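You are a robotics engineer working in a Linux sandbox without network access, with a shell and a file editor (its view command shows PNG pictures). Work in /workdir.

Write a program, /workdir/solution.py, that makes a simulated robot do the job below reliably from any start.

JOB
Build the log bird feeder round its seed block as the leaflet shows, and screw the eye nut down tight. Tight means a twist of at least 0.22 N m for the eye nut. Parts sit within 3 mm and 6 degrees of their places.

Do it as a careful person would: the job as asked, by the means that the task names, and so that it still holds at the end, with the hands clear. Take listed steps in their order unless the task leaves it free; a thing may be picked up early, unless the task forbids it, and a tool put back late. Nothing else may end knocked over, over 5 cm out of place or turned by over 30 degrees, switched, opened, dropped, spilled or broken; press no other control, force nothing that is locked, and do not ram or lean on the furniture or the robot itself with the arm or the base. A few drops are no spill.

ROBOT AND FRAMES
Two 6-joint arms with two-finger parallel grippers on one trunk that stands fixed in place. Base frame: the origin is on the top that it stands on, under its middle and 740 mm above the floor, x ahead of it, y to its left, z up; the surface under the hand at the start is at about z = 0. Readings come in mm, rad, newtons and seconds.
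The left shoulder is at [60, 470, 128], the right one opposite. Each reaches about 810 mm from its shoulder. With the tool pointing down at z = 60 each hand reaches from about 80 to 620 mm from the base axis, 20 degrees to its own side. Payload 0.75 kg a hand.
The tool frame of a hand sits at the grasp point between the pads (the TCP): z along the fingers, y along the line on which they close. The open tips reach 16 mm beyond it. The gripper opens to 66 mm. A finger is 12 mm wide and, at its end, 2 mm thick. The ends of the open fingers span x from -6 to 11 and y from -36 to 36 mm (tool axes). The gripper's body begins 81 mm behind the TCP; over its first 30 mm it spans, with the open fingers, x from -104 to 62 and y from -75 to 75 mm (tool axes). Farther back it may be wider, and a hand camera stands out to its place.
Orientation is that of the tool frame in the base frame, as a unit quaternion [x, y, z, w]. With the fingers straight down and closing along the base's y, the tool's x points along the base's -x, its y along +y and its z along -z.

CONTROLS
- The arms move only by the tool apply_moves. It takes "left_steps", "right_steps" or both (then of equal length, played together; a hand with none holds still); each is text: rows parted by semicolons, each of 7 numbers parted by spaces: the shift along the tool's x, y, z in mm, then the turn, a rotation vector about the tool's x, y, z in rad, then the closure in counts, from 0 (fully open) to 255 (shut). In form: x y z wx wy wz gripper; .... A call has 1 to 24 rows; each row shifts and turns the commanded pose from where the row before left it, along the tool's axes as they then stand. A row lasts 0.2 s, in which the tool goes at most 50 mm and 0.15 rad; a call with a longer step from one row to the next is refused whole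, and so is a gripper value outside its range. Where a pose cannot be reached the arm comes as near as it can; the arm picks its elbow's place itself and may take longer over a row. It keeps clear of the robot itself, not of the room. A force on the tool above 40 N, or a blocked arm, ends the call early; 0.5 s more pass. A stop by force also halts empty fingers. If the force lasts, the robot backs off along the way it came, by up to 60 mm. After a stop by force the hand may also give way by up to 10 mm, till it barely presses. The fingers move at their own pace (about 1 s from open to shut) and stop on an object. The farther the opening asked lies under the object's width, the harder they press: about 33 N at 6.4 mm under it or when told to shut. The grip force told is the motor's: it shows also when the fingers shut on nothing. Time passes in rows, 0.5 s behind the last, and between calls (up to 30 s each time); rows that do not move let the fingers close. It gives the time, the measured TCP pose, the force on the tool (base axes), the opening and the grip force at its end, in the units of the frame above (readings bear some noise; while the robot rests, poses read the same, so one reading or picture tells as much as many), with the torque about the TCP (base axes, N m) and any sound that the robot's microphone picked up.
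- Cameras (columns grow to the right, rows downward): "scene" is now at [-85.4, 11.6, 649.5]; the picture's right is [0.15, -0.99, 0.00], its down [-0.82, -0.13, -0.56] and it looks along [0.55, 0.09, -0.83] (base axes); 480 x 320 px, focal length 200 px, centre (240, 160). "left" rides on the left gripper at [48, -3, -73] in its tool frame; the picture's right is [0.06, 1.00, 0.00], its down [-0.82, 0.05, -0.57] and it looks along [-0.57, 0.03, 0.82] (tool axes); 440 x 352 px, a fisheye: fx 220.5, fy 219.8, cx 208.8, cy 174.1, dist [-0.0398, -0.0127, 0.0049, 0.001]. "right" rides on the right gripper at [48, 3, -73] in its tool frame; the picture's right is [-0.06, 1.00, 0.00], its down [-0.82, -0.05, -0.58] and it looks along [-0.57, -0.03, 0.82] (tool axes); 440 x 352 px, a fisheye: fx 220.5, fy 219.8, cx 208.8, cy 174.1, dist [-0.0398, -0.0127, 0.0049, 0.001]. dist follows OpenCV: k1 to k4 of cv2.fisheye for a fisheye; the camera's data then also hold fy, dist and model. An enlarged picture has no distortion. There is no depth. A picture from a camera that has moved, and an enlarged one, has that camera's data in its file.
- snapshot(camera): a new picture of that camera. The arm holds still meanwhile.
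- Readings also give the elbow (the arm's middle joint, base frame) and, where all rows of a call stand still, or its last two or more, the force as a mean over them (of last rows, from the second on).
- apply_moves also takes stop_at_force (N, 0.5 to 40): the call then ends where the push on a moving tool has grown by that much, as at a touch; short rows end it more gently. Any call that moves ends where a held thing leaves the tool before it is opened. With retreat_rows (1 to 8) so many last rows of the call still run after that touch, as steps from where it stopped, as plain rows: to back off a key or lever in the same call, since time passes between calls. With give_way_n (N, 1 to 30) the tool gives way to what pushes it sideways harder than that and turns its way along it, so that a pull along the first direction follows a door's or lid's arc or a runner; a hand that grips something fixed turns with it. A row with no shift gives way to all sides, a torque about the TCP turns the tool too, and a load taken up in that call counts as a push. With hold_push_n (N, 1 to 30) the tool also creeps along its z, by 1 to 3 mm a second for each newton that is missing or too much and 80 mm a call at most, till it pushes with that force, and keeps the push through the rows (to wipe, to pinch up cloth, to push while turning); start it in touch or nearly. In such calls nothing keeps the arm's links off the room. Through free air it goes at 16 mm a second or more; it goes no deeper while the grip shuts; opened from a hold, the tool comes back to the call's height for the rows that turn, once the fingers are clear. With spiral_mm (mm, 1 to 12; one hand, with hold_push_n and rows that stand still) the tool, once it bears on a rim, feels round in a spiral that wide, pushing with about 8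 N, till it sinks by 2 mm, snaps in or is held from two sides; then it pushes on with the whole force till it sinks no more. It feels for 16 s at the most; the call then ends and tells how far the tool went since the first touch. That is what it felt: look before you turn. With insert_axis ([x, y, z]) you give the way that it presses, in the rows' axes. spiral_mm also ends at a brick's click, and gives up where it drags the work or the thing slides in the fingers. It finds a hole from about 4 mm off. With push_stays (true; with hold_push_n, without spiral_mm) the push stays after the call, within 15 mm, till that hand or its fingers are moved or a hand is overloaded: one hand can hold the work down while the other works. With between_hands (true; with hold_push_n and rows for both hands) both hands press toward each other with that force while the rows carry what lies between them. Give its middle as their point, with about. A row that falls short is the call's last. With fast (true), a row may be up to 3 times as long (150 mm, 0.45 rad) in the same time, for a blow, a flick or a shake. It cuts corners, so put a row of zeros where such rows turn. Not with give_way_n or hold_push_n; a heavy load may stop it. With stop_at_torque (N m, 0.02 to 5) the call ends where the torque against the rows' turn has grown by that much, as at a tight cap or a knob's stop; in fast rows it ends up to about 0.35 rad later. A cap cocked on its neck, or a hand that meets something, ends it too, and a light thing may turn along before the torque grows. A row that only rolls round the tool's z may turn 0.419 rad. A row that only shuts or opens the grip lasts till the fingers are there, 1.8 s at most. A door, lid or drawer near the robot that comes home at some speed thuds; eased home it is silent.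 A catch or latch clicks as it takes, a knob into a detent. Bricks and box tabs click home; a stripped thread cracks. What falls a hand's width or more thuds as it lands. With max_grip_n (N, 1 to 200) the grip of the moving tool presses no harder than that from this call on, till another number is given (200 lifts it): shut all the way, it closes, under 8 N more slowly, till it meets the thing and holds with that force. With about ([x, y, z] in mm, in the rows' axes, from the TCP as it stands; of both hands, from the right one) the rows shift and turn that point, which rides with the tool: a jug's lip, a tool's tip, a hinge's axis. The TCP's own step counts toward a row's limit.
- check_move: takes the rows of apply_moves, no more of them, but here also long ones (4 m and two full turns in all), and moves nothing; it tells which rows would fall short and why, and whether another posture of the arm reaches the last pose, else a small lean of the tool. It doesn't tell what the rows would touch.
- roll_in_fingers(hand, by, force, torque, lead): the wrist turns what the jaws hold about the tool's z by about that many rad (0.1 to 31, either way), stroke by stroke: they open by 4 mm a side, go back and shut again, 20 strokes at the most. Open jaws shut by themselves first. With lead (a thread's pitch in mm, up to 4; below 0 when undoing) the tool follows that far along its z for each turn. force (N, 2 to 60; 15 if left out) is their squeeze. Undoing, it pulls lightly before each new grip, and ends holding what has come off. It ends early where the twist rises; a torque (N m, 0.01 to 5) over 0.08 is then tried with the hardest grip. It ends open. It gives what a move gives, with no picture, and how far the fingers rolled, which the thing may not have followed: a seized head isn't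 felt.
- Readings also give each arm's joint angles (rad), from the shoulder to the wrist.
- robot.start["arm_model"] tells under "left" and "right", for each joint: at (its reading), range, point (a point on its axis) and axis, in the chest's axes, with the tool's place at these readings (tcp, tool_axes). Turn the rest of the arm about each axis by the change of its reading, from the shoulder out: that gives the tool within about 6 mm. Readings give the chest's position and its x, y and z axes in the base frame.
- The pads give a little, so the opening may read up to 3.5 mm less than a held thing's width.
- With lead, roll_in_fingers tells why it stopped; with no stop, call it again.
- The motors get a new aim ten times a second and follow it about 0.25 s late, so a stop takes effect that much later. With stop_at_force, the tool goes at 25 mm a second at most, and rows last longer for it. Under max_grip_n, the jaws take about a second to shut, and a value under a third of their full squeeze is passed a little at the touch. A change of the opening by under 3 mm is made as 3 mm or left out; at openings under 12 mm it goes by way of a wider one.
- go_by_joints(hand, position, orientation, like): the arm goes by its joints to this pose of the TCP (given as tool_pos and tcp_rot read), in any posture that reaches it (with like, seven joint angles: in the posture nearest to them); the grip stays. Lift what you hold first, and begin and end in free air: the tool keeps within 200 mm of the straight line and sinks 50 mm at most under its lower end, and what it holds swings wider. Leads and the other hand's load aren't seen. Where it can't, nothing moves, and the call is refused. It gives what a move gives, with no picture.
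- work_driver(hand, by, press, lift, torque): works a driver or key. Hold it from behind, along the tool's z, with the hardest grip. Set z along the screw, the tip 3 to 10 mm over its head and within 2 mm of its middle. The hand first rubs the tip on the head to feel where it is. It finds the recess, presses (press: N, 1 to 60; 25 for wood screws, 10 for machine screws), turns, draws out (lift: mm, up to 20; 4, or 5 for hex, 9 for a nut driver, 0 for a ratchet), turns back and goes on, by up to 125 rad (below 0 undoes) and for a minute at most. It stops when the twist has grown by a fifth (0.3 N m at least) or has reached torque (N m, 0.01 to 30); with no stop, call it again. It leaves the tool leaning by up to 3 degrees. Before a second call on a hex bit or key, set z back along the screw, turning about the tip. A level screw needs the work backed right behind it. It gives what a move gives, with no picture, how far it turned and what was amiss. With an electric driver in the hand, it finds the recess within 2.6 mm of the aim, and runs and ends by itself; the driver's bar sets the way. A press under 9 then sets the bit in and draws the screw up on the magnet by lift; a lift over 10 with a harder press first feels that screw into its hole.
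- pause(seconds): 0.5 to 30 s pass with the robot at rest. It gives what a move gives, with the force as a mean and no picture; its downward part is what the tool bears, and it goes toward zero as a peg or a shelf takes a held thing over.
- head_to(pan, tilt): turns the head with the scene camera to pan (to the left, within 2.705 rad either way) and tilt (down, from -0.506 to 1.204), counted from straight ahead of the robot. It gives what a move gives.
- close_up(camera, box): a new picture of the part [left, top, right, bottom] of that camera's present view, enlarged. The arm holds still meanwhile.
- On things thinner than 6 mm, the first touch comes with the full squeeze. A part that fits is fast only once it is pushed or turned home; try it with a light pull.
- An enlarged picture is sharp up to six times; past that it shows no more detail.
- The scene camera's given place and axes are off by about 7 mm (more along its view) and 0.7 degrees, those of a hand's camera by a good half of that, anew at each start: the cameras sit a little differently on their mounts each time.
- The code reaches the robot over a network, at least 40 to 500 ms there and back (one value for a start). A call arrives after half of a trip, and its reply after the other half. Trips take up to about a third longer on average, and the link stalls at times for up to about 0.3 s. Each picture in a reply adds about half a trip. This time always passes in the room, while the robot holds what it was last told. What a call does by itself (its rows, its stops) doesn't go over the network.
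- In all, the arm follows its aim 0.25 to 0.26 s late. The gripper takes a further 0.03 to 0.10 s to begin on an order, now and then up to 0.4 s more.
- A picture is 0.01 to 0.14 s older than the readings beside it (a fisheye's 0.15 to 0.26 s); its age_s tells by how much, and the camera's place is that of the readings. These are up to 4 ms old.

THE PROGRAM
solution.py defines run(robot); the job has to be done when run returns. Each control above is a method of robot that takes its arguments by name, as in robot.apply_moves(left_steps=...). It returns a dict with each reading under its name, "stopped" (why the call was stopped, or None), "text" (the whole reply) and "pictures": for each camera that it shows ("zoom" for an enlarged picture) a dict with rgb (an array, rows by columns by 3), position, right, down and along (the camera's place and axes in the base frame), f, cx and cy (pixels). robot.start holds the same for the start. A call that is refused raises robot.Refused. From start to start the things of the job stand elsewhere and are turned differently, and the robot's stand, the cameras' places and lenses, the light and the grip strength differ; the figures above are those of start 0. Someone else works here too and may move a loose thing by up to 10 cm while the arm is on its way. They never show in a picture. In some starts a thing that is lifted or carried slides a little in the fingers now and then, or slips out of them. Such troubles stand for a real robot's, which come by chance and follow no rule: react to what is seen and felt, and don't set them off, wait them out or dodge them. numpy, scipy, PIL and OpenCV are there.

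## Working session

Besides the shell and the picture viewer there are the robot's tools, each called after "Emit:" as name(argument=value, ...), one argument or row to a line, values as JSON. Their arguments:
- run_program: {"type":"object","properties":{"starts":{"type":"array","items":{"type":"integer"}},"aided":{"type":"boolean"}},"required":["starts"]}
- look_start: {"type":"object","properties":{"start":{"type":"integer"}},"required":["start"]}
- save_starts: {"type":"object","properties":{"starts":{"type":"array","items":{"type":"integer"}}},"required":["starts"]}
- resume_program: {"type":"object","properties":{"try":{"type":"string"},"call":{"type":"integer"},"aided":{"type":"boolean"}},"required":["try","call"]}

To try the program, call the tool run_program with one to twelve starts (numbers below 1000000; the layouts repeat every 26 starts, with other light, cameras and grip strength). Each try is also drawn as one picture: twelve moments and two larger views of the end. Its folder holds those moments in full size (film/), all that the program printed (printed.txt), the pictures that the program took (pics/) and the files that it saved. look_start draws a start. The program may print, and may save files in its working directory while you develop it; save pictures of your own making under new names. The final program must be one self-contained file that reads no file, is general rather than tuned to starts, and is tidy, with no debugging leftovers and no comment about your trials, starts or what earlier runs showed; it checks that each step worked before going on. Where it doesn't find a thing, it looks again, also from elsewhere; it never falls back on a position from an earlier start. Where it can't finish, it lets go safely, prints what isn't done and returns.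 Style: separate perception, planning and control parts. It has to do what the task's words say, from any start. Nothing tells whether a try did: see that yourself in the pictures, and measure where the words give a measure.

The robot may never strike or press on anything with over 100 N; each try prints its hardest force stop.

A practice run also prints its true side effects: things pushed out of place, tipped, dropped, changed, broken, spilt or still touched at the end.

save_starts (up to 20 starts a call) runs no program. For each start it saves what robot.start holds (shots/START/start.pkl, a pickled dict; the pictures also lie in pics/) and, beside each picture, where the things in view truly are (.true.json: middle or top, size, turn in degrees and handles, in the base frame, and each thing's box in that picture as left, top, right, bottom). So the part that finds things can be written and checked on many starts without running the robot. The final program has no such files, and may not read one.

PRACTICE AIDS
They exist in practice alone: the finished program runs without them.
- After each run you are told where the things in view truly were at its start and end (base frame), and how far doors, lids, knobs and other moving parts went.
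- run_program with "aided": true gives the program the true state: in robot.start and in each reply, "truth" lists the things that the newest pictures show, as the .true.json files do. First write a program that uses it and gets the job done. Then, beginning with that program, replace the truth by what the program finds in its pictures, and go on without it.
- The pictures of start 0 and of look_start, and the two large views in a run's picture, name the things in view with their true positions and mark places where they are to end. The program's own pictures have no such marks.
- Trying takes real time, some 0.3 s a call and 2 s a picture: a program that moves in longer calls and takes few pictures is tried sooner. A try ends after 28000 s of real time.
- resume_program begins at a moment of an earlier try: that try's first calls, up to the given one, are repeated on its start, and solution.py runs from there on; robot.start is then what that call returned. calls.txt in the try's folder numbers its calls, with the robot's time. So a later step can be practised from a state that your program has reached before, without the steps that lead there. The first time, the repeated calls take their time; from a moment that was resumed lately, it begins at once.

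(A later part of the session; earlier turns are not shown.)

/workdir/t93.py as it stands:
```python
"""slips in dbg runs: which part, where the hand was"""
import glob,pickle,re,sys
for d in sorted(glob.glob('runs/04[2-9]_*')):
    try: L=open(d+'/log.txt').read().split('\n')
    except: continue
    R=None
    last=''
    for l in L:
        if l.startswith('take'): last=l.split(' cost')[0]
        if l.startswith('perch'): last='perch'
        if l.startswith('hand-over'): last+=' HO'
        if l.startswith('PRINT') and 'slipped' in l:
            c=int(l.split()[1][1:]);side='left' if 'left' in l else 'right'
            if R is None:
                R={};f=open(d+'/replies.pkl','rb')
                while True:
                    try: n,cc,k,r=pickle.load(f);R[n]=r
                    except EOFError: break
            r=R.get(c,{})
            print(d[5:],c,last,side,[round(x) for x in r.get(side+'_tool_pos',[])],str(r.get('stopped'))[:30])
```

```bash
cd /workdir && ls runs/053_start263 | grep -v "^L" | head -60 | tr '\n' ' '; python3 mont.py m.png 2 1 runs/053_start263/L072_0.jpg runs/053_start263/L073_0.jpg; cat t94.py | head -60; cat src/b_tkinds.py | sed -n 1,135p
```

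```text
S0026.jpg S0250.jpg S0295.jpg S0332.jpg S0356.jpg S0362.jpg S0432.jpg S0438.jpg S0507.jpg S0513.jpg S0581.jpg S0587.jpg S0657.jpg S0663.jpg S0735.jpg S0741.jpg S0809.jpg S0815.jpg S0880.jpg S0886.jpg S0953.jpg S0959.jpg S1030.jpg S1036.jpg calls.txt cp_1022.bin cp_114.bin cp_139.bin cp_154.bin cp_171.bin cp_211.bin cp_234.bin cp_243.bin cp_278.bin cp_288.bin cp_324.bin cp_349.bin cp_424.bin cp_500.bin cp_574.bin cp_650.bin cp_728.bin cp_78.bin cp_802.bin cp_873.bin cp_946.bin cp_96.bin explore_0033.bin explore_0256.bin explore_0305.bin explore_0338.bin explore_0365.bin explore_0371.bin explore_0375.bin explore_0379.bin explore_0385.bin explore_0391.bin explore_0395.bin explore_0399.bin explore_0403.bin """mock: a part lies somewhere awkward beside the half-built feeder. t94.py LAYOUTS"""
from mock import *
import mock
_shove=Hands.shove
def shove(s,p):
    s.rig.robot.width.update(left=1.5,right=1.5);b=p.pose;t=time.time();_shove(s,p);NOTE.append('shove(%.0f,%.0f;%.0fs)'%(*(p.position-b[:3,3])[:2],time.time()-t))
    if np.linalg.norm(p.position-b[:3,3])>1: lower(p,p.position+1e4*Z,[q for q in s.world.parts if q.kind in FIXTURES])
Hands.shove=shove
for n in map(int,sys.argv[1:]):
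  for case in range(6):
    J=make(n);w=J.world;NOTE.clear();dev.print=lambda x:NOTE.append('['+x[9:22]+']')
    kind=GABLE if case<4 else LOG;left=4 if kind is GABLE else 6
    for k,seats in STEPS:
        for seat in seats:
            if J.stage()>left: p=w.loose(k)[0];p.parent,p.local,p.sure=w.floor,seat,True
    p=w.loose(kind)[0];F=w.floor.pose;F=F@turn(Z,-90*round(heading(F[:3,0])/90))
    p.pose=F@[shift(0,110,11)@turn(X,66),shift(10,112,18)@turn(X,88),shift(0,72,25)@turn(X,-96),shift(25,100,20)@turn(Z,25)@turn(X,90),shift(0,72,25),shift(10,-74,25)][case];p.sure=False
    out=(F[:3,1]*(1 if case<5 else -1))
    while max(-b.shape.distance(carry(inverse(b.pose)@p.pose,p.shape.skin)).min() for b in w.feeder())>0.5: p.pose=shift(*(out*0.5+0.1*Z))@p.pose
    t=time.time()
    while J.stage()==left and J.tries[left]<10: J.tries[left]+=1;J.attempt(J.advance)
    print(n,case,'OK' if J.stage()<left else 'FAIL',' '.join(x for x in NOTE if not x.startswith('v')),'| %.0f'%(time.time()-t),flush=True)
# ======================================================================================
# The kinds of parts: where they belong, how they can lie, and how they can be held
# ======================================================================================

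TIPS = {side: fingertip_shape(side) for side in (-1, 1)}
ROOTS = {side: finger_root_shape(side) for side in (-1, 1)}
PALM, LIMB = palm_shape(), limb_shape()
PAD_X = 3.3
FULL_OPENING = 66.0


def grasp(point, pitch, flip, depth, yaw=0.0, roll=0.0):
    """A tool pose that closes along y on a point, leaning toward +x by pitch.

    The fingertips reach depth beyond the point. With flip 0 the camera is on the upper side.
    """
    return (shift(*point) @ turn(Z, yaw) @ turn(X, roll) @ turn(Y, 180 + pitch) @ turn(Z, flip)
            @ shift(x=-PAD_X, z=depth - TIP_Z))


class Kind:
    """What all parts of one kind share.

    count: how many there are; rests: the ways it can lie, and wobble: by how many degrees they
    may be off; alike: the turns that leave it looking the same; seated: those that its seat
    allows; grasps: rows of tool pose, width between the fingers and cost; squeeze: the grip force;
    mouth: the height at which the rod enters it; drop: from how high over its place it is let go;
    looks: the shape that it is recognised by; mix_ups: the turns that are hard to tell from afar;
    bar: the share of its outline that a picture has to bear out where it is expected.
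    """

    def __init__(self, name, shape, count=1, rests=(), wobble=0.05, alike=(np.eye(4),), seated=None,
                 grasps=(), squeeze=20.0, mouth=None, drop=0.0, looks=None, mix_ups=(), bar=0.45):
        self.name, self.shape, self.count, self.wobble, self.squeeze = name, shape, count, wobble, squeeze
        self.mouth, self.drop, self.looks, self.mix_ups, self.bar = mouth, drop, looks or shape, mix_ups, bar
        grounded = [shift(z=-carry(rest, shape.corners)[:, 2].min()) @ rest for rest in rests]
        self.rests = np.array(grounded or [np.eye(4)])
        self.alike = np.array(alike)
        self.lyings = (self.rests[:, None] @ self.alike).reshape(-1, 4, 4)
        self.seated = self.alike if seated is None else np.array(seated)
        self.tools, self.widths, self.costs = (np.array([row[k] for row in grasps]) for k in range(3))
        self.centre, self.size = (shape.low + shape.high) / 2, np.max(shape.high - shape.low)
        self.dots = shape.dots(np.clip(self.size / 14, 4, 10))


def spins(count):
    return [turn(Z, 360 * k / count) for k in range(count)]


def either_way_up(turns):
    return turns + [t @ turn(X, 180) for t in turns]


def log_grasps():
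    return [(grasp((along, 0, 0), pitch, flip, depth, roll=roll), 22.0,
             (along / 32) ** 2 + (roll / 25) ** 2 + (pitch / 50) ** 2 + (9 - depth) / 4)
            for along in (0, 12, 22, 30, 60) for pitch in (-30, -15, 0, 15, 25, 32, 39, 46, 54)
            for roll in (-50, -40, -30, -20, -10, 0, 10, 20, 30, 40, 50) for flip in (0, 180) for depth in (5, 8)]


def gable_grasps():
    by_faces = [(grasp((along, 0, 25 - 0.2 * along), pitch, flip, 7), 12.0, (along / 20) ** 2 + (pitch / 50) ** 2)
                for along in (0, 12, 24) for pitch in range(-60, 61, 6) for flip in (0, 180)]
    by_peak = [(grasp((0, 0, 19.5), pitch, flip, 3, roll=roll), 60.0, 4.0 + (pitch / 22) ** 2)
               for roll in (-96, -90, -82, 82, 90, 96) for pitch in range(-50, 51, 10) for flip in (0, 180)]
    return by_faces + by_peak


def seed_grasps():
    return [(grasp((0, 0, height), pitch, flip, depth), 54.0, ((pitch - 60) / 30) ** 2 + (9 - depth) / 4 + height / 40)
            for height in (0, 12, 24) for pitch in range(42, 91, 6) for flip in (0, 180) for depth in (5, 9)]


def roof_grasps():
    return [(grasp((along, 0, -10), pitch, flip, 6), 22.0, (along / 25) ** 2 + (pitch / 60) ** 2)
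            for along in (0, 12, 24, 40) for pitch in range(24, 85, 6) for flip in (0, 180)]


def collar_grasps():
    """By the rim, with the fingertips reaching past it."""
    from_above = [(shift(x=-2.5) @ grasp((0, 0, 5 * np.sin(pitch * DEG) - 3.5), pitch, flip, 0), 27.0,
                   ((pitch - 30) / 20) ** 2)
                  for pitch in range(20, 56, 5) for flip in (0, 180)]
    from_below = [(grasp((0, 0, 2), pitch, flip, 2), 27.0, 3.0) for pitch in (150, 165, 180) for flip in (0, 180)]
    return from_above + from_below


def collar_pinches():
    """By the cone, where the collar stands on a flat top."""
    return np.array([shift(x=-4) @ grasp((0, 0, 5 * np.sin(pitch * DEG) + 3), pitch, flip, 0)
                     for pitch in range(10, 41, 5) for flip in (0, 180)])


def nut_grasps():
    by_boss = [(grasp((0, 0, 4.5), pitch, flip, depth, yaw=yaw), 18.0,
                0.5 + (6 - depth) / 3 + (max(pitch - 85, 0) / 25) ** 2)
               for yaw in (-90, 90) for pitch in range(70, 131, 6) for flip in (0, 180) for depth in (3, 6)]
    by_ring = [(grasp((0, 0, RING_Z), pitch, flip, depth), 7.0, ((pitch - 35) / 30) ** 2 + (10 - depth) / 8)
               for pitch in range(20, 71, 5) for flip in (0, 180) for depth in (0, 10)]
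    return by_boss + by_ring


UPRIGHT = np.eye(4)
FLOOR = Kind('floor', floor_shape(), alike=spins(2))
RACK = Kind('log rack', rack_shape(), alike=spins(2), looks=rack_shape(loaded=True))
PARTS_TRAY = Kind('tray', tray_shape())
LEAFLET = Kind('leaflet', leaflet_shape())
SEED_BLOCK = Kind('seed block', seed_shape(), 1, [UPRIGHT, turn(X, 90)], 4.0, either_way_up(spins(36)),
                  grasps=seed_grasps(), squeeze=12.0, mouth=-SEED_HALF)
LOG = Kind('log', log_shape(), 10, [UPRIGHT], 3.0, either_way_up(spins(2)), grasps=log_grasps())
GABLE = Kind('gable', gable_shape(), 2, [UPRIGHT, turn(X, 96)], 5.0, spins(2), grasps=gable_grasps())
ROOF = Kind('roof', roof_shape(), 1, [UPRIGHT], 5.0, spins(2), grasps=roof_grasps(), squeeze=30.0, mouth=-RIDGE_H)
COLLAR = Kind('collar', collar_shape(), 1, [UPRIGHT, turn(X, 180), turn(X, 108.4)], 4.0, spins(36),
              grasps=collar_grasps(), squeeze=15.0, mouth=0.0, drop=8.0, mix_ups=[shift(z=COLLAR_H) @ turn(X, 180)])
NUT = Kind('eye nut', nut_shape(), 1, [UPRIGHT, turn(X, 100)], 10.0, spins(2), seated=spins(60), grasps=nut_grasps(),
           squeeze=30.0, mouth=0.0, bar=0.25)
KINDS = (LEAFLET, RACK, FLOOR, GABLE, ROOF, PARTS_TRAY, SEED_BLOCK, LOG, COLLAR, NUT)
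FIXTURES = (LEAFLET, FLOOR, PARTS_TRAY, RACK)


def assembly():
    """The leaflet's steps: each a kind of part and its seats in the floor's frame."""
    steps = [(SEED_BLOCK, [shift(z=FLOOR_TOP + SEED_HALF + 1)])]
    for layer in range(1, 7):
        height = SILL_Z + 2 * NOTCH_FLAT * layer
        seats = [turn(Z, 90 * (layer % 2)) @ shift(0, side * NOTCH_AT, height) for side in (-1, 1)]
        steps.append((LOG if layer < 6 else GABLE, seats))
    ridge = height + GABLE_TOP + 23.0
    return steps + [(ROOF, [shift(z=ridge) @ turn(Z, 90)]), (COLLAR, [shift(z=ridge)]), (NUT, [shift(z=ROD_TOP)])]


STEPS = assembly()
NUT_DOWN = STEPS[-2][1][0][2, 3] + COLLAR_H
```

View /workdir/m.png

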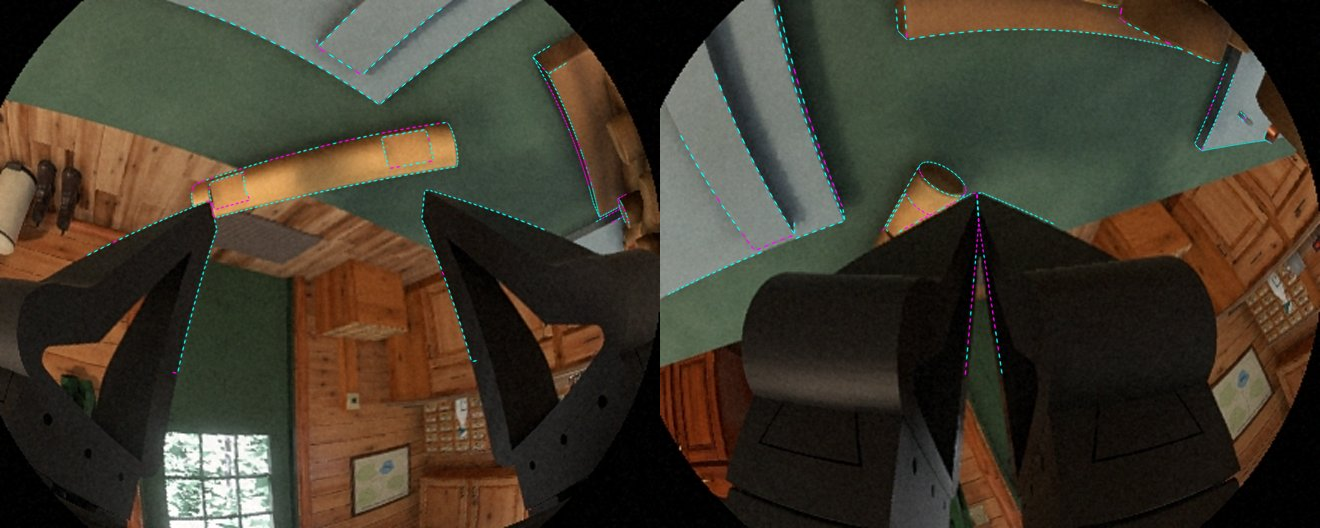

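```bash
cd /workdir && for f in runs/04[2-9]_*/log.txt runs/053_*/log.txt; do awk -v f=$f '/^explore (log|gable)/{k=$2; p=$3" "$4" "$5; on=1; next} on && /^  L[0-9]+ /{ if ($0 ~ /tgt/) {s=$0; sub(/.*share /,"",s); split(s,a," "); t=$0; sub(/.*Terr/,"Terr",t); print substr(f,6,12), $2, k, p, a[2], substr(t,1,50)} next} {on=0}' $f; done | awk '{print}' | sort -t' ' -k1,1 | awk '{split($0,z,"/"); print}' | grep -v " 0.[789][0-9]/\| 0.69/" | cut -c1-140 | head -60
```

```text
042_start89/ c441 gable [507.7 240.8 41.1] 1.00/860 Terr [-0.8 -0.3 -1.1] yaw 1 tilt 1/1  slide 0.00
045_start114 c437 log [ 383.3 -132.7 0.58/931 Terr [ 7.4 17.5 -3.3] yaw -2 tilt 4/0  slide 0.11[
045_start114 c639 log [ 510.4 -288.8 0.67/892 Terr [-6.8 11.8 -1.8] yaw -1 tilt 1/0  slide 0.00 
045_start114 c643 log [ 510.4 -288.8 0.66/886 Terr [-7.5 13.3 -2.4] yaw -2 tilt 1/0  slide 0.03 
045_start124 c107 log [ 412.1 -341.6 0.05/879 Terr [-14.8   0.7  -0.3] yaw -13 tilt 2/0  slide 0
045_start124 c115 log [ 413.3 -189.5 0.06/989 Terr [-0.8  0.4 -0.1] yaw -0 tilt 1/0 
045_start124 c127 log [ 413.3 -189.5 0.05/887 Terr [-1.4  0.3 -0.1] yaw -0 tilt 1/0 
045_start124 c138 log [ 413.3 -189.5 0.06/911 Terr [-20.2   3.3  -0.3] yaw -28 tilt 2/0  slide 0
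045_start124 c144 log [ 412. -341.6 0.05/879 Terr [-0.4 -0.4 -0.3] yaw -0 tilt 0/0 
045_start124 c155 log [ 412. -341.6 0.05/918 Terr [-18.6 -22.1  -0.8] yaw -7 tilt 0/0  slide 0.
045_start124 c161 log [ 413. -189.3 0.05/889 Terr [19.3 17.5 -0.5] yaw 10 tilt 2/0  slide 0.17[
045_start124 c168 log [ 653.8 -147.5 0.06/883 Terr [ 27.4   8.  -10.3] yaw -0 tilt 9/0  slide 0.
045_start124 c199 log [ 455.7 -342. 0.28/929 Terr [-12.9   0.1  -1.3] yaw -0 tilt 1/0 
045_start124 c214 log [ 413. -189.5 0.05/906 Terr [-12.6   1.2  -0.2] yaw 0 tilt 0/0 
045_start124 c225 log [ 413. -189.5 0.05/889 Terr [17.2 20.2 -0.7] yaw 9 tilt 1/0  slide 0.16[2
045_start124 c231 log [ 404.1 -341.3 0.05/877 Terr [ 13.4 -22.7   0.2] yaw -14 tilt 1/0  slide 0
045_start124 c259 log [ 413. -189.5 0.05/919 Terr [18.  23.9 -1.2] yaw 6 tilt 3/0  slide 0.23[2
045_start124 c266 log [ 403.2 -340.7 0.06/903 Terr [ 12.6 -18.3   1.8] yaw -21 tilt 1/0  slide 0
045_start124 c272 log [ 667.2 -355.2 0.05/902 Terr [32.7  2.1 -5.7] yaw -0 tilt 3/0  slide 0.53[
045_start124 c304 log [ 414. -188.7 0.05/895 Terr [ 9.2  3.1 -0.4] yaw -20 tilt 1/0  slide 0.15
045_start124 c311 log [ 400.5 -339.2 0.08/875 Terr [-20.2   2.5   1.7] yaw -1 tilt 1/0 
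045_start124 c323 log [ 400.5 -339.2 0.03/905 Terr [13.1  3.5  2.1] yaw 19 tilt 2/0  slide 0.18[
045_start124 c329 log [ 544.8 -333.9 0.32/874 Terr [-12.5  15.   14.7] yaw 6 tilt 4/0  slide 0.2
045_start124 c342 log [ 414.3 -188.8 0.06/920 Terr [ 4.6  1.8 -0.4] yaw -24 tilt 1/0  slide 0.11
045_start124 c375 log [ 454.3 -328.9 0.08/903 Terr [-13.1  13.8   0.6] yaw -3 tilt 3/0 
045_start124 c392 log [ 414.5 -188.9 0.06/929 Terr [-12.   -3.9  -0.6] yaw 0 tilt 120/0  slide 0
045_start124 c398 log [ 401.3 -339.2 0.05/909 Terr [22.7 -3.3  2.3] yaw 15 tilt 2/0  slide 0.15[
045_start124 c404 log [ 548.7 -335.6 0.22/930 Terr [ -9.5 -23.7  13.2] yaw 6 tilt 4/0  slide 0.3
045_start124 c414 log [ 644.7 -359.4 0.05/549 Terr [ 12.4   2.2 -18.8] yaw -0 tilt 3/148  slide 
046_start150 c1136 log [ 711.4 -239.5 0.50/892 Terr [ 247.7 -233.8  -36.1] yaw -87 tilt 145/0  sl
046_start150 c1176 log [ 707. -242.9 0.55/907 Terr [ 234.4 -195.9  -25.7] yaw -89 tilt 49/0  sli
046_start150 c770 log [ 707.1 -241.5 0.57/909 Terr [ 234.9 -191.5  -23.7] yaw -89 tilt 49/0  sli
048_start188 c1010 log [452. -21.1 25.4] 0.17/949 Terr [ -5.3  16.4 -21.2] yaw 22 tilt 91/90  slide 
048_start188 c1014 log [452. -21.1 25.4] 0.61/649 Terr [ -4.4  15.8 -18.6] yaw 23 tilt 4/90  slide 0
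048_start188 c1019 log [379.5 90.8 25.4] 0.56/493 Terr [ 11.9  -4.  -17.5] yaw -12 tilt 33/42  slide
048_start188 c1071 log [379.2 90.8 25.4] 0.54/700 Terr [ 10.2  -6.1 -16.2] yaw -16 tilt 30/42  slide
048_start188 c1172 log [335. 550.6 36.3] 0.55/929 Terr [-1.1  3.7 21.3] yaw 2 tilt 116/59  slide 0.0
048_start188 c1180 log [494.6 166.4 25.5] 0.19/886 Terr [ -1.2  -8.1 -22.3] yaw -11 tilt 5/134  slide
048_start188 c533 log [466.9 118. 103.3] 0.53/808 Terr [12.7  5.9  8.7] yaw -5 tilt 166/155  slide 0
048_start188 c540 log [454.2 -53.5 21.4] 0.07/1015 Terr [ -7.9 -17.1 -25.7] yaw -6 tilt 3/90  slide 0
048_start188 c544 log [454.2 -53.5 21.4] 0.63/618 Terr [ -4.9  12.8 -18.2] yaw 23 tilt 94/90  slide 
048_start188 c549 log [420.5 84.2 84. 0.24/902 Terr [-2.2 -1.7 33.4] yaw -1 tilt 78/0  slide 0.07
048_start188 c555 log [347.8 118. 10.9] 0.08/944 Terr [ -2.6  15.8 -31.6] yaw 20 tilt 2/42  slide 0
048_start188 c562 log [449.7 -17. 49.8] 0.40/838 Terr [12.   4.3  0.9] yaw -54 tilt 9/90  slide 0.0
048_start188 c569 log [550. 177.9 11.1] 0.01/773 Terr [ 56.1  46.6 -25. ] yaw -65 tilt 1/180  slide
048_start188 c575 log [353.1 120.9 10.9] 0.10/946 Terr [  7.6  -4.4 -30.5] yaw -7 tilt 31/42  slide 
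048_start188 c581 log [550.9 174.9 11.1] 0.02/859 Terr [ 53.8  44.8 -23.8] yaw -64 tilt 1/180  slide
048_start188 c594 log [451.7 -21.1 25.7] 0.19/862 Terr [ -3.5  12.4 -23. ] yaw 17 tilt 87/90  slide 
048_start188 c598 log [451.7 -21.1 25.7] 0.63/683 Terr [ -2.9  12.7 -22.4] yaw 16 tilt 86/90  slide 
048_start188 c603 log [379.3 88.7 25.5] 0.57/630 Terr [  3.7  -5.6 -16.5] yaw -12 tilt 3/42  slide 
048_start188 c610 log [510.4 146.4 25.4] 0.42/940 Terr [18.1 32.1 -9.6] yaw -2 tilt 5/180  slide 0.0
048_start188 c617 log [456.5 -26.3 43.7] 0.19/989 Terr [14.8  7.6 -6.4] yaw -45 tilt 3/90  slide 0.1
048_start188 c624 log [359.4 132.9 11.1] 0.08/854 Terr [ 13.   10.5 -31.1] yaw 42 tilt 3/42  slide 0
048_start188 c641 log [451.6 -21.2 25.5] 0.19/857 Terr [  0.1   9.2 -22.3] yaw 12 tilt 90/90  slide 
048_start188 c645 log [451.6 -21.2 25.5] 0.63/698 Terr [ -3.1  12.3 -22.6] yaw 15 tilt 88/90  slide 
048_start188 c650 log [379.3 88.7 25.6] 0.54/704 Terr [ 12.7  -5.5 -16.3] yaw -16 tilt 28/42  slide
048_start188 c656 log [510.3 146.3 25.4] 0.39/893 Terr [ 17.2  30.9 -10.4] yaw -0 tilt 4/180  slide 
048_start188 c663 log [436.9 -4. 24.7] 0.62/691 Terr [  1.   10.3 -22. ] yaw 10 tilt 88/90  slide 
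048_start188 c670 log [503.5 -66.5 21.9] 0.02/936 Terr [ 86.6 -32.  -25.9] yaw 75 tilt 86/90  slide 
048_start188 c677 log [556.1 42. 25.3] 0.09/849 Terr [ 30.7  -6.3 -26.2] yaw -0 tilt 2/0  slide 0.
```

```bash
cd /workdir && python3 t93.py 2>&1 | cut -c1-170 | head -50; sed -n '/    def meeting/,/^def tool_at/p' src/g_planning.py
```

```text
042_start101 47 take seed block left [684, 211, 66] stopped in row 6 (left hand): 
042_start101 424 take log right [263, -229, 113] stopped in row 5 (right hand):
042_start101 678 perch left [506, 259, 76] stopped in row 23 (left hand):
042_start87 283 take log right [461, -411, 126] stopped in row 5 (right hand):
044_start101 713 perch left [503, 252, 34] stopped in row 4 (left hand): 
044_start104 218 take log right [510, -332, 59] stopped in row 6 (right hand):
044_start86 740 take eye nut right [449, -2, 235] None
045_start116 476 perch left [501, 200, 71] stopped in row 24 (left hand):
045_start116 538 take eye nut left [589, 375, 54] stopped in row 6 (left hand): 
045_start118 63 take seed block left [529, 126, 245] stopped in row 11 (left hand):
045_start122 174 take log HO right [501, -232, 118] stopped in row 12 (right hand)
045_start123 222 take log right [472, -266, 65] stopped in row 6 (right hand):
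045_start123 550 take gable left [493, 117, 148] stopped in row 6 (left hand): 
046_start125 238 take log right [565, -329, 97] stopped in row 6 (right hand):
046_start129 502 perch left [478, 276, 59] stopped in row 15 (left hand):
046_start150 134 take log right [597, -360, 131] stopped in row 18 (right hand)
046_start150 323 take log right [604, -216, 64] stopped in row 6 (right hand):
047_start158 312 take log right [468, -308, 60] stopped in row 6 (right hand):
047_start163 188 take log right [319, -242, 150] stopped in row 11 (right hand)
047_start173 514 perch left [456, 307, 156] stopped in row 8 (left hand): 
047_start173 609 take eye nut left [558, 430, 54] stopped in row 6 (left hand): 
048_start181 254 take log right [550, -158, 57] stopped in row 6 (right hand):
049_start211 575 take eye nut left [551, 431, 54] stopped in row 6 (left hand): 
049_start214 457 perch left [570, 334, 68] stopped in row 23 (left hand):
049_start222 109 take log HO right [367, -67, 127] stopped in row 12 (right hand)
049_start222 251 take log right [467, -313, 62] stopped in row 6 (right hand):
049_start222 503 take gable left [482, 216, 146] stopped in row 24 (left hand):
    def meeting(self, giver, tools, widths, costs):
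        """How one of the giver's grips is best handed on: its index, the part's pose and the taker's grip."""
        kind, taker = self.kind, self.arms[giver is self.arms[0]]
        later = np.tile(self.seatings[taker][0] + self.costs, len(kind.alike))
        few = among_best(later, 320)
        if not len(few):
            return None
        others = (kind.alike[:, None] @ kind.tools).reshape(-1, 4, 4)[few]
        other_widths, places = kind.widths[few % len(kind.tools)], self._meeting_places()
        mine, theirs = self._holding_costs(giver, places, tools), self._holding_costs(taker, places, others)
        total = np.array([(column[:, None] + theirs).min(axis=0) for column in mine.T])
        total += costs[:, None] + later[few] + self._hand_gaps(tools, widths.max() + 8, others, other_widths + 10)
        for i, j in zip(*np.unravel_index(np.argsort(total, axis=None)[:600:12], total.shape)):
            for place in places[np.argsort(mine[:, i] + theirs[:, j])[:8]] if np.isfinite(total[i, j]) else ():
                if self._can_meet((giver, place @ tools[i], widths[i] + 8),
                                  (taker, place @ others[j], other_widths[j] + 10)):
                    return i, place, Grip(total[i, j] + self.HAND_OVER, taker, None, others[j], other_widths[j])
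        return None

    def _meeting_places(self):
        """Random poses for the part in free air between the arms."""
        places = np.tile(np.eye(4), (6000, 1, 1))
        places[:, :3, :3] = Rotation.from_quat(self.random.normal(size=(len(places), 4))).as_matrix()
        places[:, :3, 3] = self.random.uniform((330, -170, 130), (500, 170, 380), (len(places), 3))
        return places[self.space.distance(carry(places, self.kind.dots[::3])).min(axis=1) > 45][:2000]

    def _holding_costs(self, arm, places, tools):
        """The cost of each grasp (columns) in each place (rows); low places are better than high ones."""
        at = places[:, None] @ tools
        palm = carry(at, [(0, 0, -180), (0, 65, -100), (0, -65, -100), (-90, 0, -130)])
        cost = np.where(self.space.distance(palm).min(axis=-1) > 50, places[:, None, 2, 3] / 500, np.inf)
        return cost + strain(arm.link, at)[1] + blindness(at) / 5

    @staticmethod
    def _hand_gaps(tools, opening, others, other_openings):
        """For each pair of grasps, a cost for the nearness of the two grippers."""
        bench = shift(440, 0, 330)
        space = Space(gripper_bodies(Body(bench), opening))
        dots = carry(others, GRIPPER.dots(other_openings)[:, ::3])
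        gaps = (space.distance(carry(bench @ inverse(tool), dots)) - GRIPPER.margins[::3] for tool in tools)
        return np.array([crowding(gap.min(axis=1) / 1.5 - 2) for gap in gaps])

    def _can_meet(self, *hands):
        """Whether each of two hands can come to its pose while the other is at its own, well clear of all things."""
        for (arm, tool, opening), (other, *there) in itertools.permutations(hands):
            space = Space(self.obstacles + other.bodies_at(*there))
            stations = np.array([[tool @ shift(z=-back)] for back in (0, 20, BACK_OFF)])
            if stance_costs(arm.link, stations, opening, space)[0] > 8:
                return False
            if clearance(arm.link, arm.link.postures(stations[:, 0])[0], opening, self.space).min() < 22:
                return False
        return True


def tool_at(position, lean=0.0, toward=0.0):
```

```bash
cd /workdir && grep -n "^explore log\|^PRINT\|DROP\|^  -> " runs/053_start274/log.txt | cut -c1-150 | head -24; grep -n -A3 "^explore log" runs/053_start274/log.txt | grep "tgt" | cut -c1-210 | head -8; echo; grep -n "^explore log\|^PRINT\|DROP\|^  -> " runs/053_start268/log.txt | cut -c1-150 | head -30;  grep -n -A3 "^explore log" runs/053_start268/log.txt | grep "tgt" | cut -c1-210 | head -8
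```

```text
7:  -> [(array([626.8, 229. ,  49. , -19.5,  -0.1,  -0. ]), np.True_)]
11:PRINT c44 DROP seed block [459. 101. 294.]
13:PRINT c45 Trouble: a part has slipped from the left hand
20:  -> []
26:  -> []
29:  -> []
32:  -> []
35:  -> []
38:  -> []
41:  -> [(array([344.3, 120.7,  38.8, -10.9,  -0. ,  87.4]), False)]
46:  -> [(array([348. , 102.2,  43.3, 119.6,  -0.3,  79.3]), np.True_)]
67:explore log [ 594.4 -276.5   28.2] right [ 565.6 -330.9   96.1   59.7  -45.  -179.9]
69:  -> [(array([ 508.7, -277.2,   26.2,  -90.3,   -0.1,    1.1]), np.True_), (array([ 596.5, -277.5,   26.5,  -90.2,   -0.2,    1.5]), np.True_), (ar
70:explore log [ 550.7 -276.6   28.1] right [ 555.6 -306.3  110.6  -80.    14.8  179.7]
72:  -> [(array([ 464.6, -277.3,   26.2,  -90. ,    0. ,    0.8]), np.True_), (array([ 508.7, -277.2,   26.2,  -90.3,   -0.1,    1.1]), np.True_), (ar
90:PRINT c175 DROP log [ 530. -190.   94.]
91:PRINT c176 Trouble: a part has slipped from the right hand
95:explore log [ 519.1 -183.8   38.7] right [ 494.  -203.4  114.1 -140.1   13.5  179.8]
99:  -> [(array([ 597.6, -125. ,   26.3,  -91.5,   -0.9,    0.6]), np.True_), (array([ 553.7, -125.1,   26.2,  -90.3,    0.1,   -0.6]), np.True_), (ar
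140:PRINT c260 DROP log [394.  20.  76.]
141:PRINT c261 Trouble: a part has slipped from the right hand
148:explore log [ 519.  -183.8   38.8] right [ 528.1 -241.9   94.1   99.2  -44.6 -178.9]
152:  -> [(array([ 597.6, -125. ,   26.3,  -91.5,   -0.9,    0.6]), np.True_), (array([ 553.7, -125.1,   26.2,  -90.3,    0.1,   -0.6]), np.True_), (a
153:explore log [405.4  25.4  53. ] right [ 416.   -30.9  122.6  100.   -45.2 -179.9]
68-  L27 c143 r share 0.85/7026 0.93/898 hand [-3.5 -4.2 -2.7 -0.8 -0.3 -0.7] tgt [ 2.1 -0.9 -1.7 -0.5 -0.1 -0.1] fl [-0.2 -1.1 -0.2] T none  slide 0.00
71-  L28 c148 r share 0.83/8851 0.94/897 hand [-0.5 -0.8  0.2 -0.1 -0.2 -0.2] tgt [ 1.7 -0.6 -1.7 -0.4  0.9 -0.7] fl [0.2 0.  0. ] T none  slide 0.00
96-  L34 c187 r share 0.80/7168 0.28/930 hand [ 0.4  0.3  0.3  0.1  0.1 -0. ] tgt [ 1.2 -1.7  1.2  4.1  0.4  0.5] fl [-0.7 -0.  -0. ] Terr [-7.6  0.5 10.4] yaw 4 tilt 7/124  slide 0.04
98-  L36 c191 r share 0.82/7353 0.47/867 hand [ 0.1 -0.  -0.2  0.   0.   0. ] tgt [-0.  -0.2 -0.1  6.3 71.2 -4. ] fl [-0.1  0.   0.1] Terr [-1.6 -1.1  6.3] yaw -7 tilt 72/124  slide 0.00
149-  L52 c276 r share 0.75/7479 0.26/994 hand [-0.6  0.7 -0.8  0.2  0.1  0.1] tgt [10.9 -2.6 -2.8  4.3 -0.5 -2.4] fl [-0.2  0.1 -0.1] Terr [ 1.5 -0.8  6.3] yaw 1 tilt 7/124  slide 0.15[ 6.  0.  0. -0.  0. -6.]
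151-  L54 c280 r share 0.83/7561 0.91/911 hand [-0.   0.1  0.  -0.   0.   0. ] tgt [ 0.1 -0.   0.3 -1.1 55.4 -0.4] fl [-0.3 -0.3 -0.1] Terr [ 1.9 -1.1 -0.5] yaw 0 tilt 55/124  slide 0.00
154-  L55 c284 r share 0.79/6933 0.62/881 hand [ 0.3 -0.3  0.5  0.1 -0.2 -0.1] tgt [ -1.7   2.8   1.3 -29.5  54.1  -9.6] fl [ 0.1 -0.  -0. ] Terr [-0.4  0.1  1. ] yaw 1 tilt 62/59  slide 0.03
173-  L62 c331 r share 0.58/3834 0.05/788 hand [0.4 0.3 0.  0.1 0.  0.1] tgt [15.6  8.4 -0.5 -1.1 -0.7 12.1] fl [-0.1 -1.1 -0. ] Terr [-79.8 118.7  60. ] yaw 36 tilt 84/69  slide 0.11[18.  6.  0.  0. -0. 12.] B

9:  -> [(array([602.6, 185.7,  49.9, -93.8,  -0.1,   0.4]), np.True_)]
118:PRINT c235 DROP log [440.  23. 215.]
119:PRINT c236 Trouble: a part has slipped from the right hand
126:explore log [360.8  74.3  11. ] left [ 355.5   71.8   82.9 -160.3   -0.5  178.7]
128:  -> [(array([361.2,  74.9,  11.2, -88.5,   0.5, -75.8]), np.True_)]
155:PRINT c300 DROP log [543. -11. 160.]
156:PRINT c301 Trouble: a part has slipped from the right hand
166:explore log [623.2 -21.7  10.9] right [ 587.3  -87.3   95.4   59.8  -43.9 -179.1]
169:  -> []
181:PRINT c358 Trouble: the right arm was stopped: stopped in row 7 (right hand): the force on the tool passed its limit at 40 N (the readings are fro
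188:PRINT c377 Trouble: the right arm was stopped: out of reach
192:explore log [577.8 -75.3  29.5] right [ 566.3 -101.9   93.3   80.8  -29.7 -180. ]
196:  -> []
198:PRINT c396 Trouble: the right arm was stopped: out of reach
202:explore log [ 192.4 -398.9   10.8] right [ 203.8 -378.9   84.    60.5   14.6  179.9]
204:  -> [(array([ 192.8, -397.5,   11.3,   81.4,    0.2,   32. ]), np.True_)]
205:explore log [577.9 -75.4  29.5] right [ 549.6 -120.3   77.3   59.2  -44.5 -179.4]
209:  -> [(array([546.9, -73.4,  58.5,  98. , -20.4, -54.8]), np.True_)]
215:PRINT c430 Trouble: the feeder has been disturbed
231:explore log [ 353.9 -496.2   69.7] right [ 328.3 -448.5  126.9  -60.4  -44.3 -178.8]
235:  -> [(array([ 400.7, -518. ,   11.1,  155.5,   -0.2,   10.2]), np.True_)]
418:PRINT c707 Trouble: the right arm was stopped: out of reach
422:explore log [ 192.8 -397.5   11.3] right [ 188.  -414.7   89.3 -120.4   16.4 -178.7]
424:  -> [(array([ 192.3, -397.8,   11.4,   81.4,    0.1,   33.5]), np.True_)]
425:explore log [515.4 108.4  73.1] left [ 511.3  129.9  138.3  100.3   13.8 -179. ]
428:  -> []
431:PRINT c729 Trouble: the right arm was stopped: out of reach
435:explore log [ 192.3 -397.8   11.4] right [ 195.8 -376.6   83.4   79.8   14.9  179.6]
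437:  -> [(array([ 192.2, -397.8,   11.2,   81.4,    0.3,   32.3]), np.True_)]
438:explore log [516.8 108.8  71.6] left [ 506.5  127.7  140.8  120.4   13.9 -179.6]
127-  L48 c251 l share 0.67/4125 0.72/912 hand [ 0.3  0.2  1.1 -0.3  0.2  0.1] tgt [ 0.4  0.6  0.3 -1.3 75.8  0.7] fl [ 0.8  0.7 -0. ] Terr [-0.8 -0.  -0. ] yaw -0 tilt 76/103  slide 0.00
167-  L61 c321 r share 0.58/5065 0.00/873 hand [-0.5  0.  -0.7  0.  -0.2  0.1] tgt [-24.9  13.1   0.1  -0.2   0.3 -50.6] fl [-0.3 -0.7 -0.1] Terr [ 60.8 -41.6 -40.6] yaw -55 tilt 0/0  slide 0.11[-24.  12.   0. 
193-  L69 c390 r share 0.54/6008 0.12/948 hand [ 0.5 -0.5 -0.6  0.1 -0.1 -0.1] tgt [-30.3 -19.6  -0.4  -5.4 -60.2  39.1] fl [-0.3 -0.4  0.3] Terr [ -0.2 -17.7 -27.1] yaw 8 tilt 59/61  slide 0.25[-24. -24.   0. 
195-  L71 c394 r share 0.62/7024 0.41/1136 hand [-0.3  0.2  0.3  0.1 -0.1  0. ] tgt [-0.7  1.3 -0.4  0.4 -3.7  0.1] fl [-0.5  0.1  0. ] Terr [ 6.2 -1.2 22.3] yaw 8 tilt 5/61  slide 0.10[-6. 21.  0.  0.  0.  0.]
203-  L72 c408 r share 0.92/915 0.92/915 hand [-0.1 -0.3 -0.7 -0.  -0.  -0. ] tgt [ 0.5  1.4  0.5  4.4 30.7 -0.2] fl [0. 0. 0.] Terr [ 4.5 -2.7 -1.4] yaw 0 tilt 32/149  slide 0.00
206-  L73 c412 r share 0.55/5534 0.13/925 hand [ 0.  -0.8 -0.1  0.3 -0.3 -0.1] tgt [-30.3   3.2   0.6  -7.  -55.1  31.4] fl [-0.6  0.1  0.6] Terr [ -0.2   4.3 -26.3] yaw -0 tilt 55/61  slide 0.24[-21.   3.   0.
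208-  L75 c416 r share 0.71/7060 0.78/1032 hand [ 0.6  0.3  0.4 -0.1  0.  -0.1] tgt [  0.4   9.4  -3.   19.9 -50.8  -8.6] fl [-0.1 -0.2 -0.2] Terr [0.6 3.5 1.9] yaw -0 tilt 57/61  slide 0.00
232-  L84 c466 r share 0.51/1408 0.34/864 hand [-0.5 -1.2 -0.4 -0.1 -0.2 -0.1] tgt [17.8  6.2  0.1  4.  -1.  38.6] fl [0. 0. 0.] Terr [-26.5  25.9  53.5] yaw 33 tilt 66/9  slide 0.08[12.  0.  0.  0. -0. 18.] BE
```

```bash
cd /workdir && cat calls.py | head -20; for c in 377 396 707 729; do grep -a "^$c[ .:]" runs/053_start268/calls.txt | cut -c1-160; done; grep -n -B6 "out of reach" runs/053_start268/log.txt | cut -c1-260 | head -50
```

```text
import pickle,sys,numpy as np
f=open(f'/workdir/runs/{sys.argv[1]}/replies.pkl','rb');a,b=int(sys.argv[2]),int(sys.argv[3])
while 1:
    try:n,c,k,r=pickle.load(f)
    except EOFError:break
    if a<=n<=b:
        s='left' if 'left_steps' in k or k.get('hand')=='left' else 'right'
        if c in('snapshot','close_up'): print(n,c,k['camera']);continue
        print(n,c[:5],s[0],len(k.get(s+'_steps','').split(';')),r.get(s+'_tool_pos'),r.get(s+'_opening'),'F',np.round(r.get(s+'_contact_force',0)),'q',np.round(np.array(r.get(s+'_joint angles'))[[0,1,3,4,5,6]],2) if len(sys.argv)>4 else '',(r.get('stopped') or '')[:70],[l for l in r['text'].split('\n') if 'heard' in l.lower()] or '')
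377 869.6 s apply_moves
396 910.6 s apply_moves
707 1571.8 s apply_moves
729 1622.7 s apply_moves
182-CP 358 stage 9 try 3 t 823 real 1160
183-survey c 362
184-rack[511,-265,0,0,0,0] | loor[493,31,1,89,0,0] | flet[328,59,0,2,0,0] | able[470,169,26,-2,0,0] | able[471,213,26,-2,0,0] | roof[480,352,85,178,0,0] | tray[518,298,0,-2,0,0] | log[600,-189,26,89,1,-1] | llar?[589,294,24,-58,0,106] | log[361,75,11,-88,0,-76
185-put down [ 362.  -453.9   72.3 -117.2  -81.1  171.2]
186-  L68 c370 r share 0.36/760 0.36/511 hand [0. 0. 0. 0. 0. 0.] held [0. 0. 0. 0. 0. 0.] fl [0. 0. 0.] Terr [14.  18.4 -6.2] yaw 4 tilt 98/63 
187-  !! 377 apply_moves None | stops so far: 1, the hardest at 40 N
188:PRINT c377 Trouble: the right arm was stopped: out of reach
--
192-explore log [577.8 -75.3  29.5] right [ 566.3 -101.9   93.3   80.8  -29.7 -180. ]
193-  L69 c390 r share 0.54/6008 0.12/948 hand [ 0.5 -0.5 -0.6  0.1 -0.1 -0.1] tgt [-30.3 -19.6  -0.4  -5.4 -60.2  39.1] fl [-0.3 -0.4  0.3] Terr [ -0.2 -17.7 -27.1] yaw 8 tilt 59/61  slide 0.25[-24. -24.   0.  -0.  -0.  36.] BEST [-25.4 -23.4  -0.5  -0.4   0.
194-  L70 c391 r share 0.63/2573 hand [ 0.2  0.  -0.3 -0.   0.  -0. ] fl [-0.1  0.2  0. ]  
195-  L71 c394 r share 0.62/7024 0.41/1136 hand [-0.3  0.2  0.3  0.1 -0.1  0. ] tgt [-0.7  1.3 -0.4  0.4 -3.7  0.1] fl [-0.5  0.1  0. ] Terr [ 6.2 -1.2 22.3] yaw 8 tilt 5/61  slide 0.10[-6. 21.  0.  0.  0.  0.] BEST [-0.   0.1 -0.1  0.5 -1.6  0. ] 0.40
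196-  -> []
197-  !! 396 apply_moves None | stops so far: 1, the hardest at 40 N
198:PRINT c396 Trouble: the right arm was stopped: out of reach
--
412-    misfit lay [[0.9, -0.8, 1.0], [1.1, -0.8, 0.9]]
413-  L144 c704 l share 0.55/2767 0.67/399 hand [-0.2  0.1 -0.3  0.1  0.  -0. ] tgt [ 0.5 -0.6  1.1  1.8  0.5 -0.4] fl [ 0.1 -0.2  0. ] Terr [-0.6  0.7 -0.9] yaw 1 tilt 1/1  BEST [-0.  -0.   0.  -0.   0.1 -0. ] 0.68 slide 0.02
414-    judged log True 0.68 0.45 [-0.3 -0.4  1.1  0.5 -1.8 -0.4] SEAT Terr [-1.  1. -2.] yaw 1 tilt 0/1
415-CP 704 stage 8 try 1 t 1559 real 2234
416-take log cost 4.0 right [ 192.8 -397.5   11.3   81.4    0.2   32. ] [ 190.  -419.    22.9  -99.1   14.8  177.9] w 22.0
417-  !! 707 apply_moves None | stops so far: 1, the hardest at 40 N
418:PRINT c707 Trouble: the right arm was stopped: out of reach
--
425-explore log [515.4 108.4  73.1] left [ 511.3  129.9  138.3  100.3   13.8 -179. ]
426-  L146 c724 l share 0.56/7856 0.08/858 hand [-0.1  1.   0.7 -0.7  0.  -0. ] tgt [ 27.2 -14.    1.1  -2.9   0.9  -1.5] fl [0.1 2.  0.2] Terr [ -5.5 -29.5  33.6] yaw 15 tilt 3/16  slide 0.33[ 21. -18.   0.   0.   0.   0.] BEST [ 22.5 -17.3   0.5  -0.4   0.6 
427-  L147 c725 l share 0.57/3482 hand [ 0.2 -0.  -0.3 -0.1  0.   0. ] fl [ 0.3 -0.   0.1]  
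428-  -> []
429-take log cost 4.3 right [ 192.3 -397.8   11.4   81.4    0.1   33.5] [ 189.7 -419.3   22.9  -99.5   14.8  176.4] w 22.0
430-  !! 729 apply_moves None | stops so far: 1, the hardest at 40 N
431:PRINT c729 Trouble: the right arm was stopped: out of reach
--
438-explore log [516.8 108.8  71.6] left [ 506.5  127.7  140.8  120.4   13.9 -179.6]
439-  L149 c746 l share 0.60/7594 0.13/864 hand [ 0.   0.2 -0.8  0.  -0.1 -0. ] tgt [ 16.6 -18.9   0.2  -7.1  -0.5  -6.4] fl [0.2 1.  0.1] Terr [39.4  4.7  4.1] yaw 78 tilt 8/180  slide 0.35[ 15. -21.   0.  -0.  -0.  -6.] BEST [ 16.5 -21.2   0.5  -6.   -0.4  -
440-  L150 c747 l share 0.59/3134 hand [ 0.3 -0.1 -0.1  0.  -0.  -0. ] fl [ 0.1  0.1 -0.1]  
441-  -> []
442-take log cost 4.9 right [ 192.2 -397.8   11.2   81.4    0.3   32.3] [ 188.5 -425.5   21.2   80.8  -14.7 -177.6] w 22.0
443-  !! 751 apply_moves None | stops so far: 1, the hardest at 40 N
444:PRINT c751 Trouble: the right arm was stopped: out of reach
```

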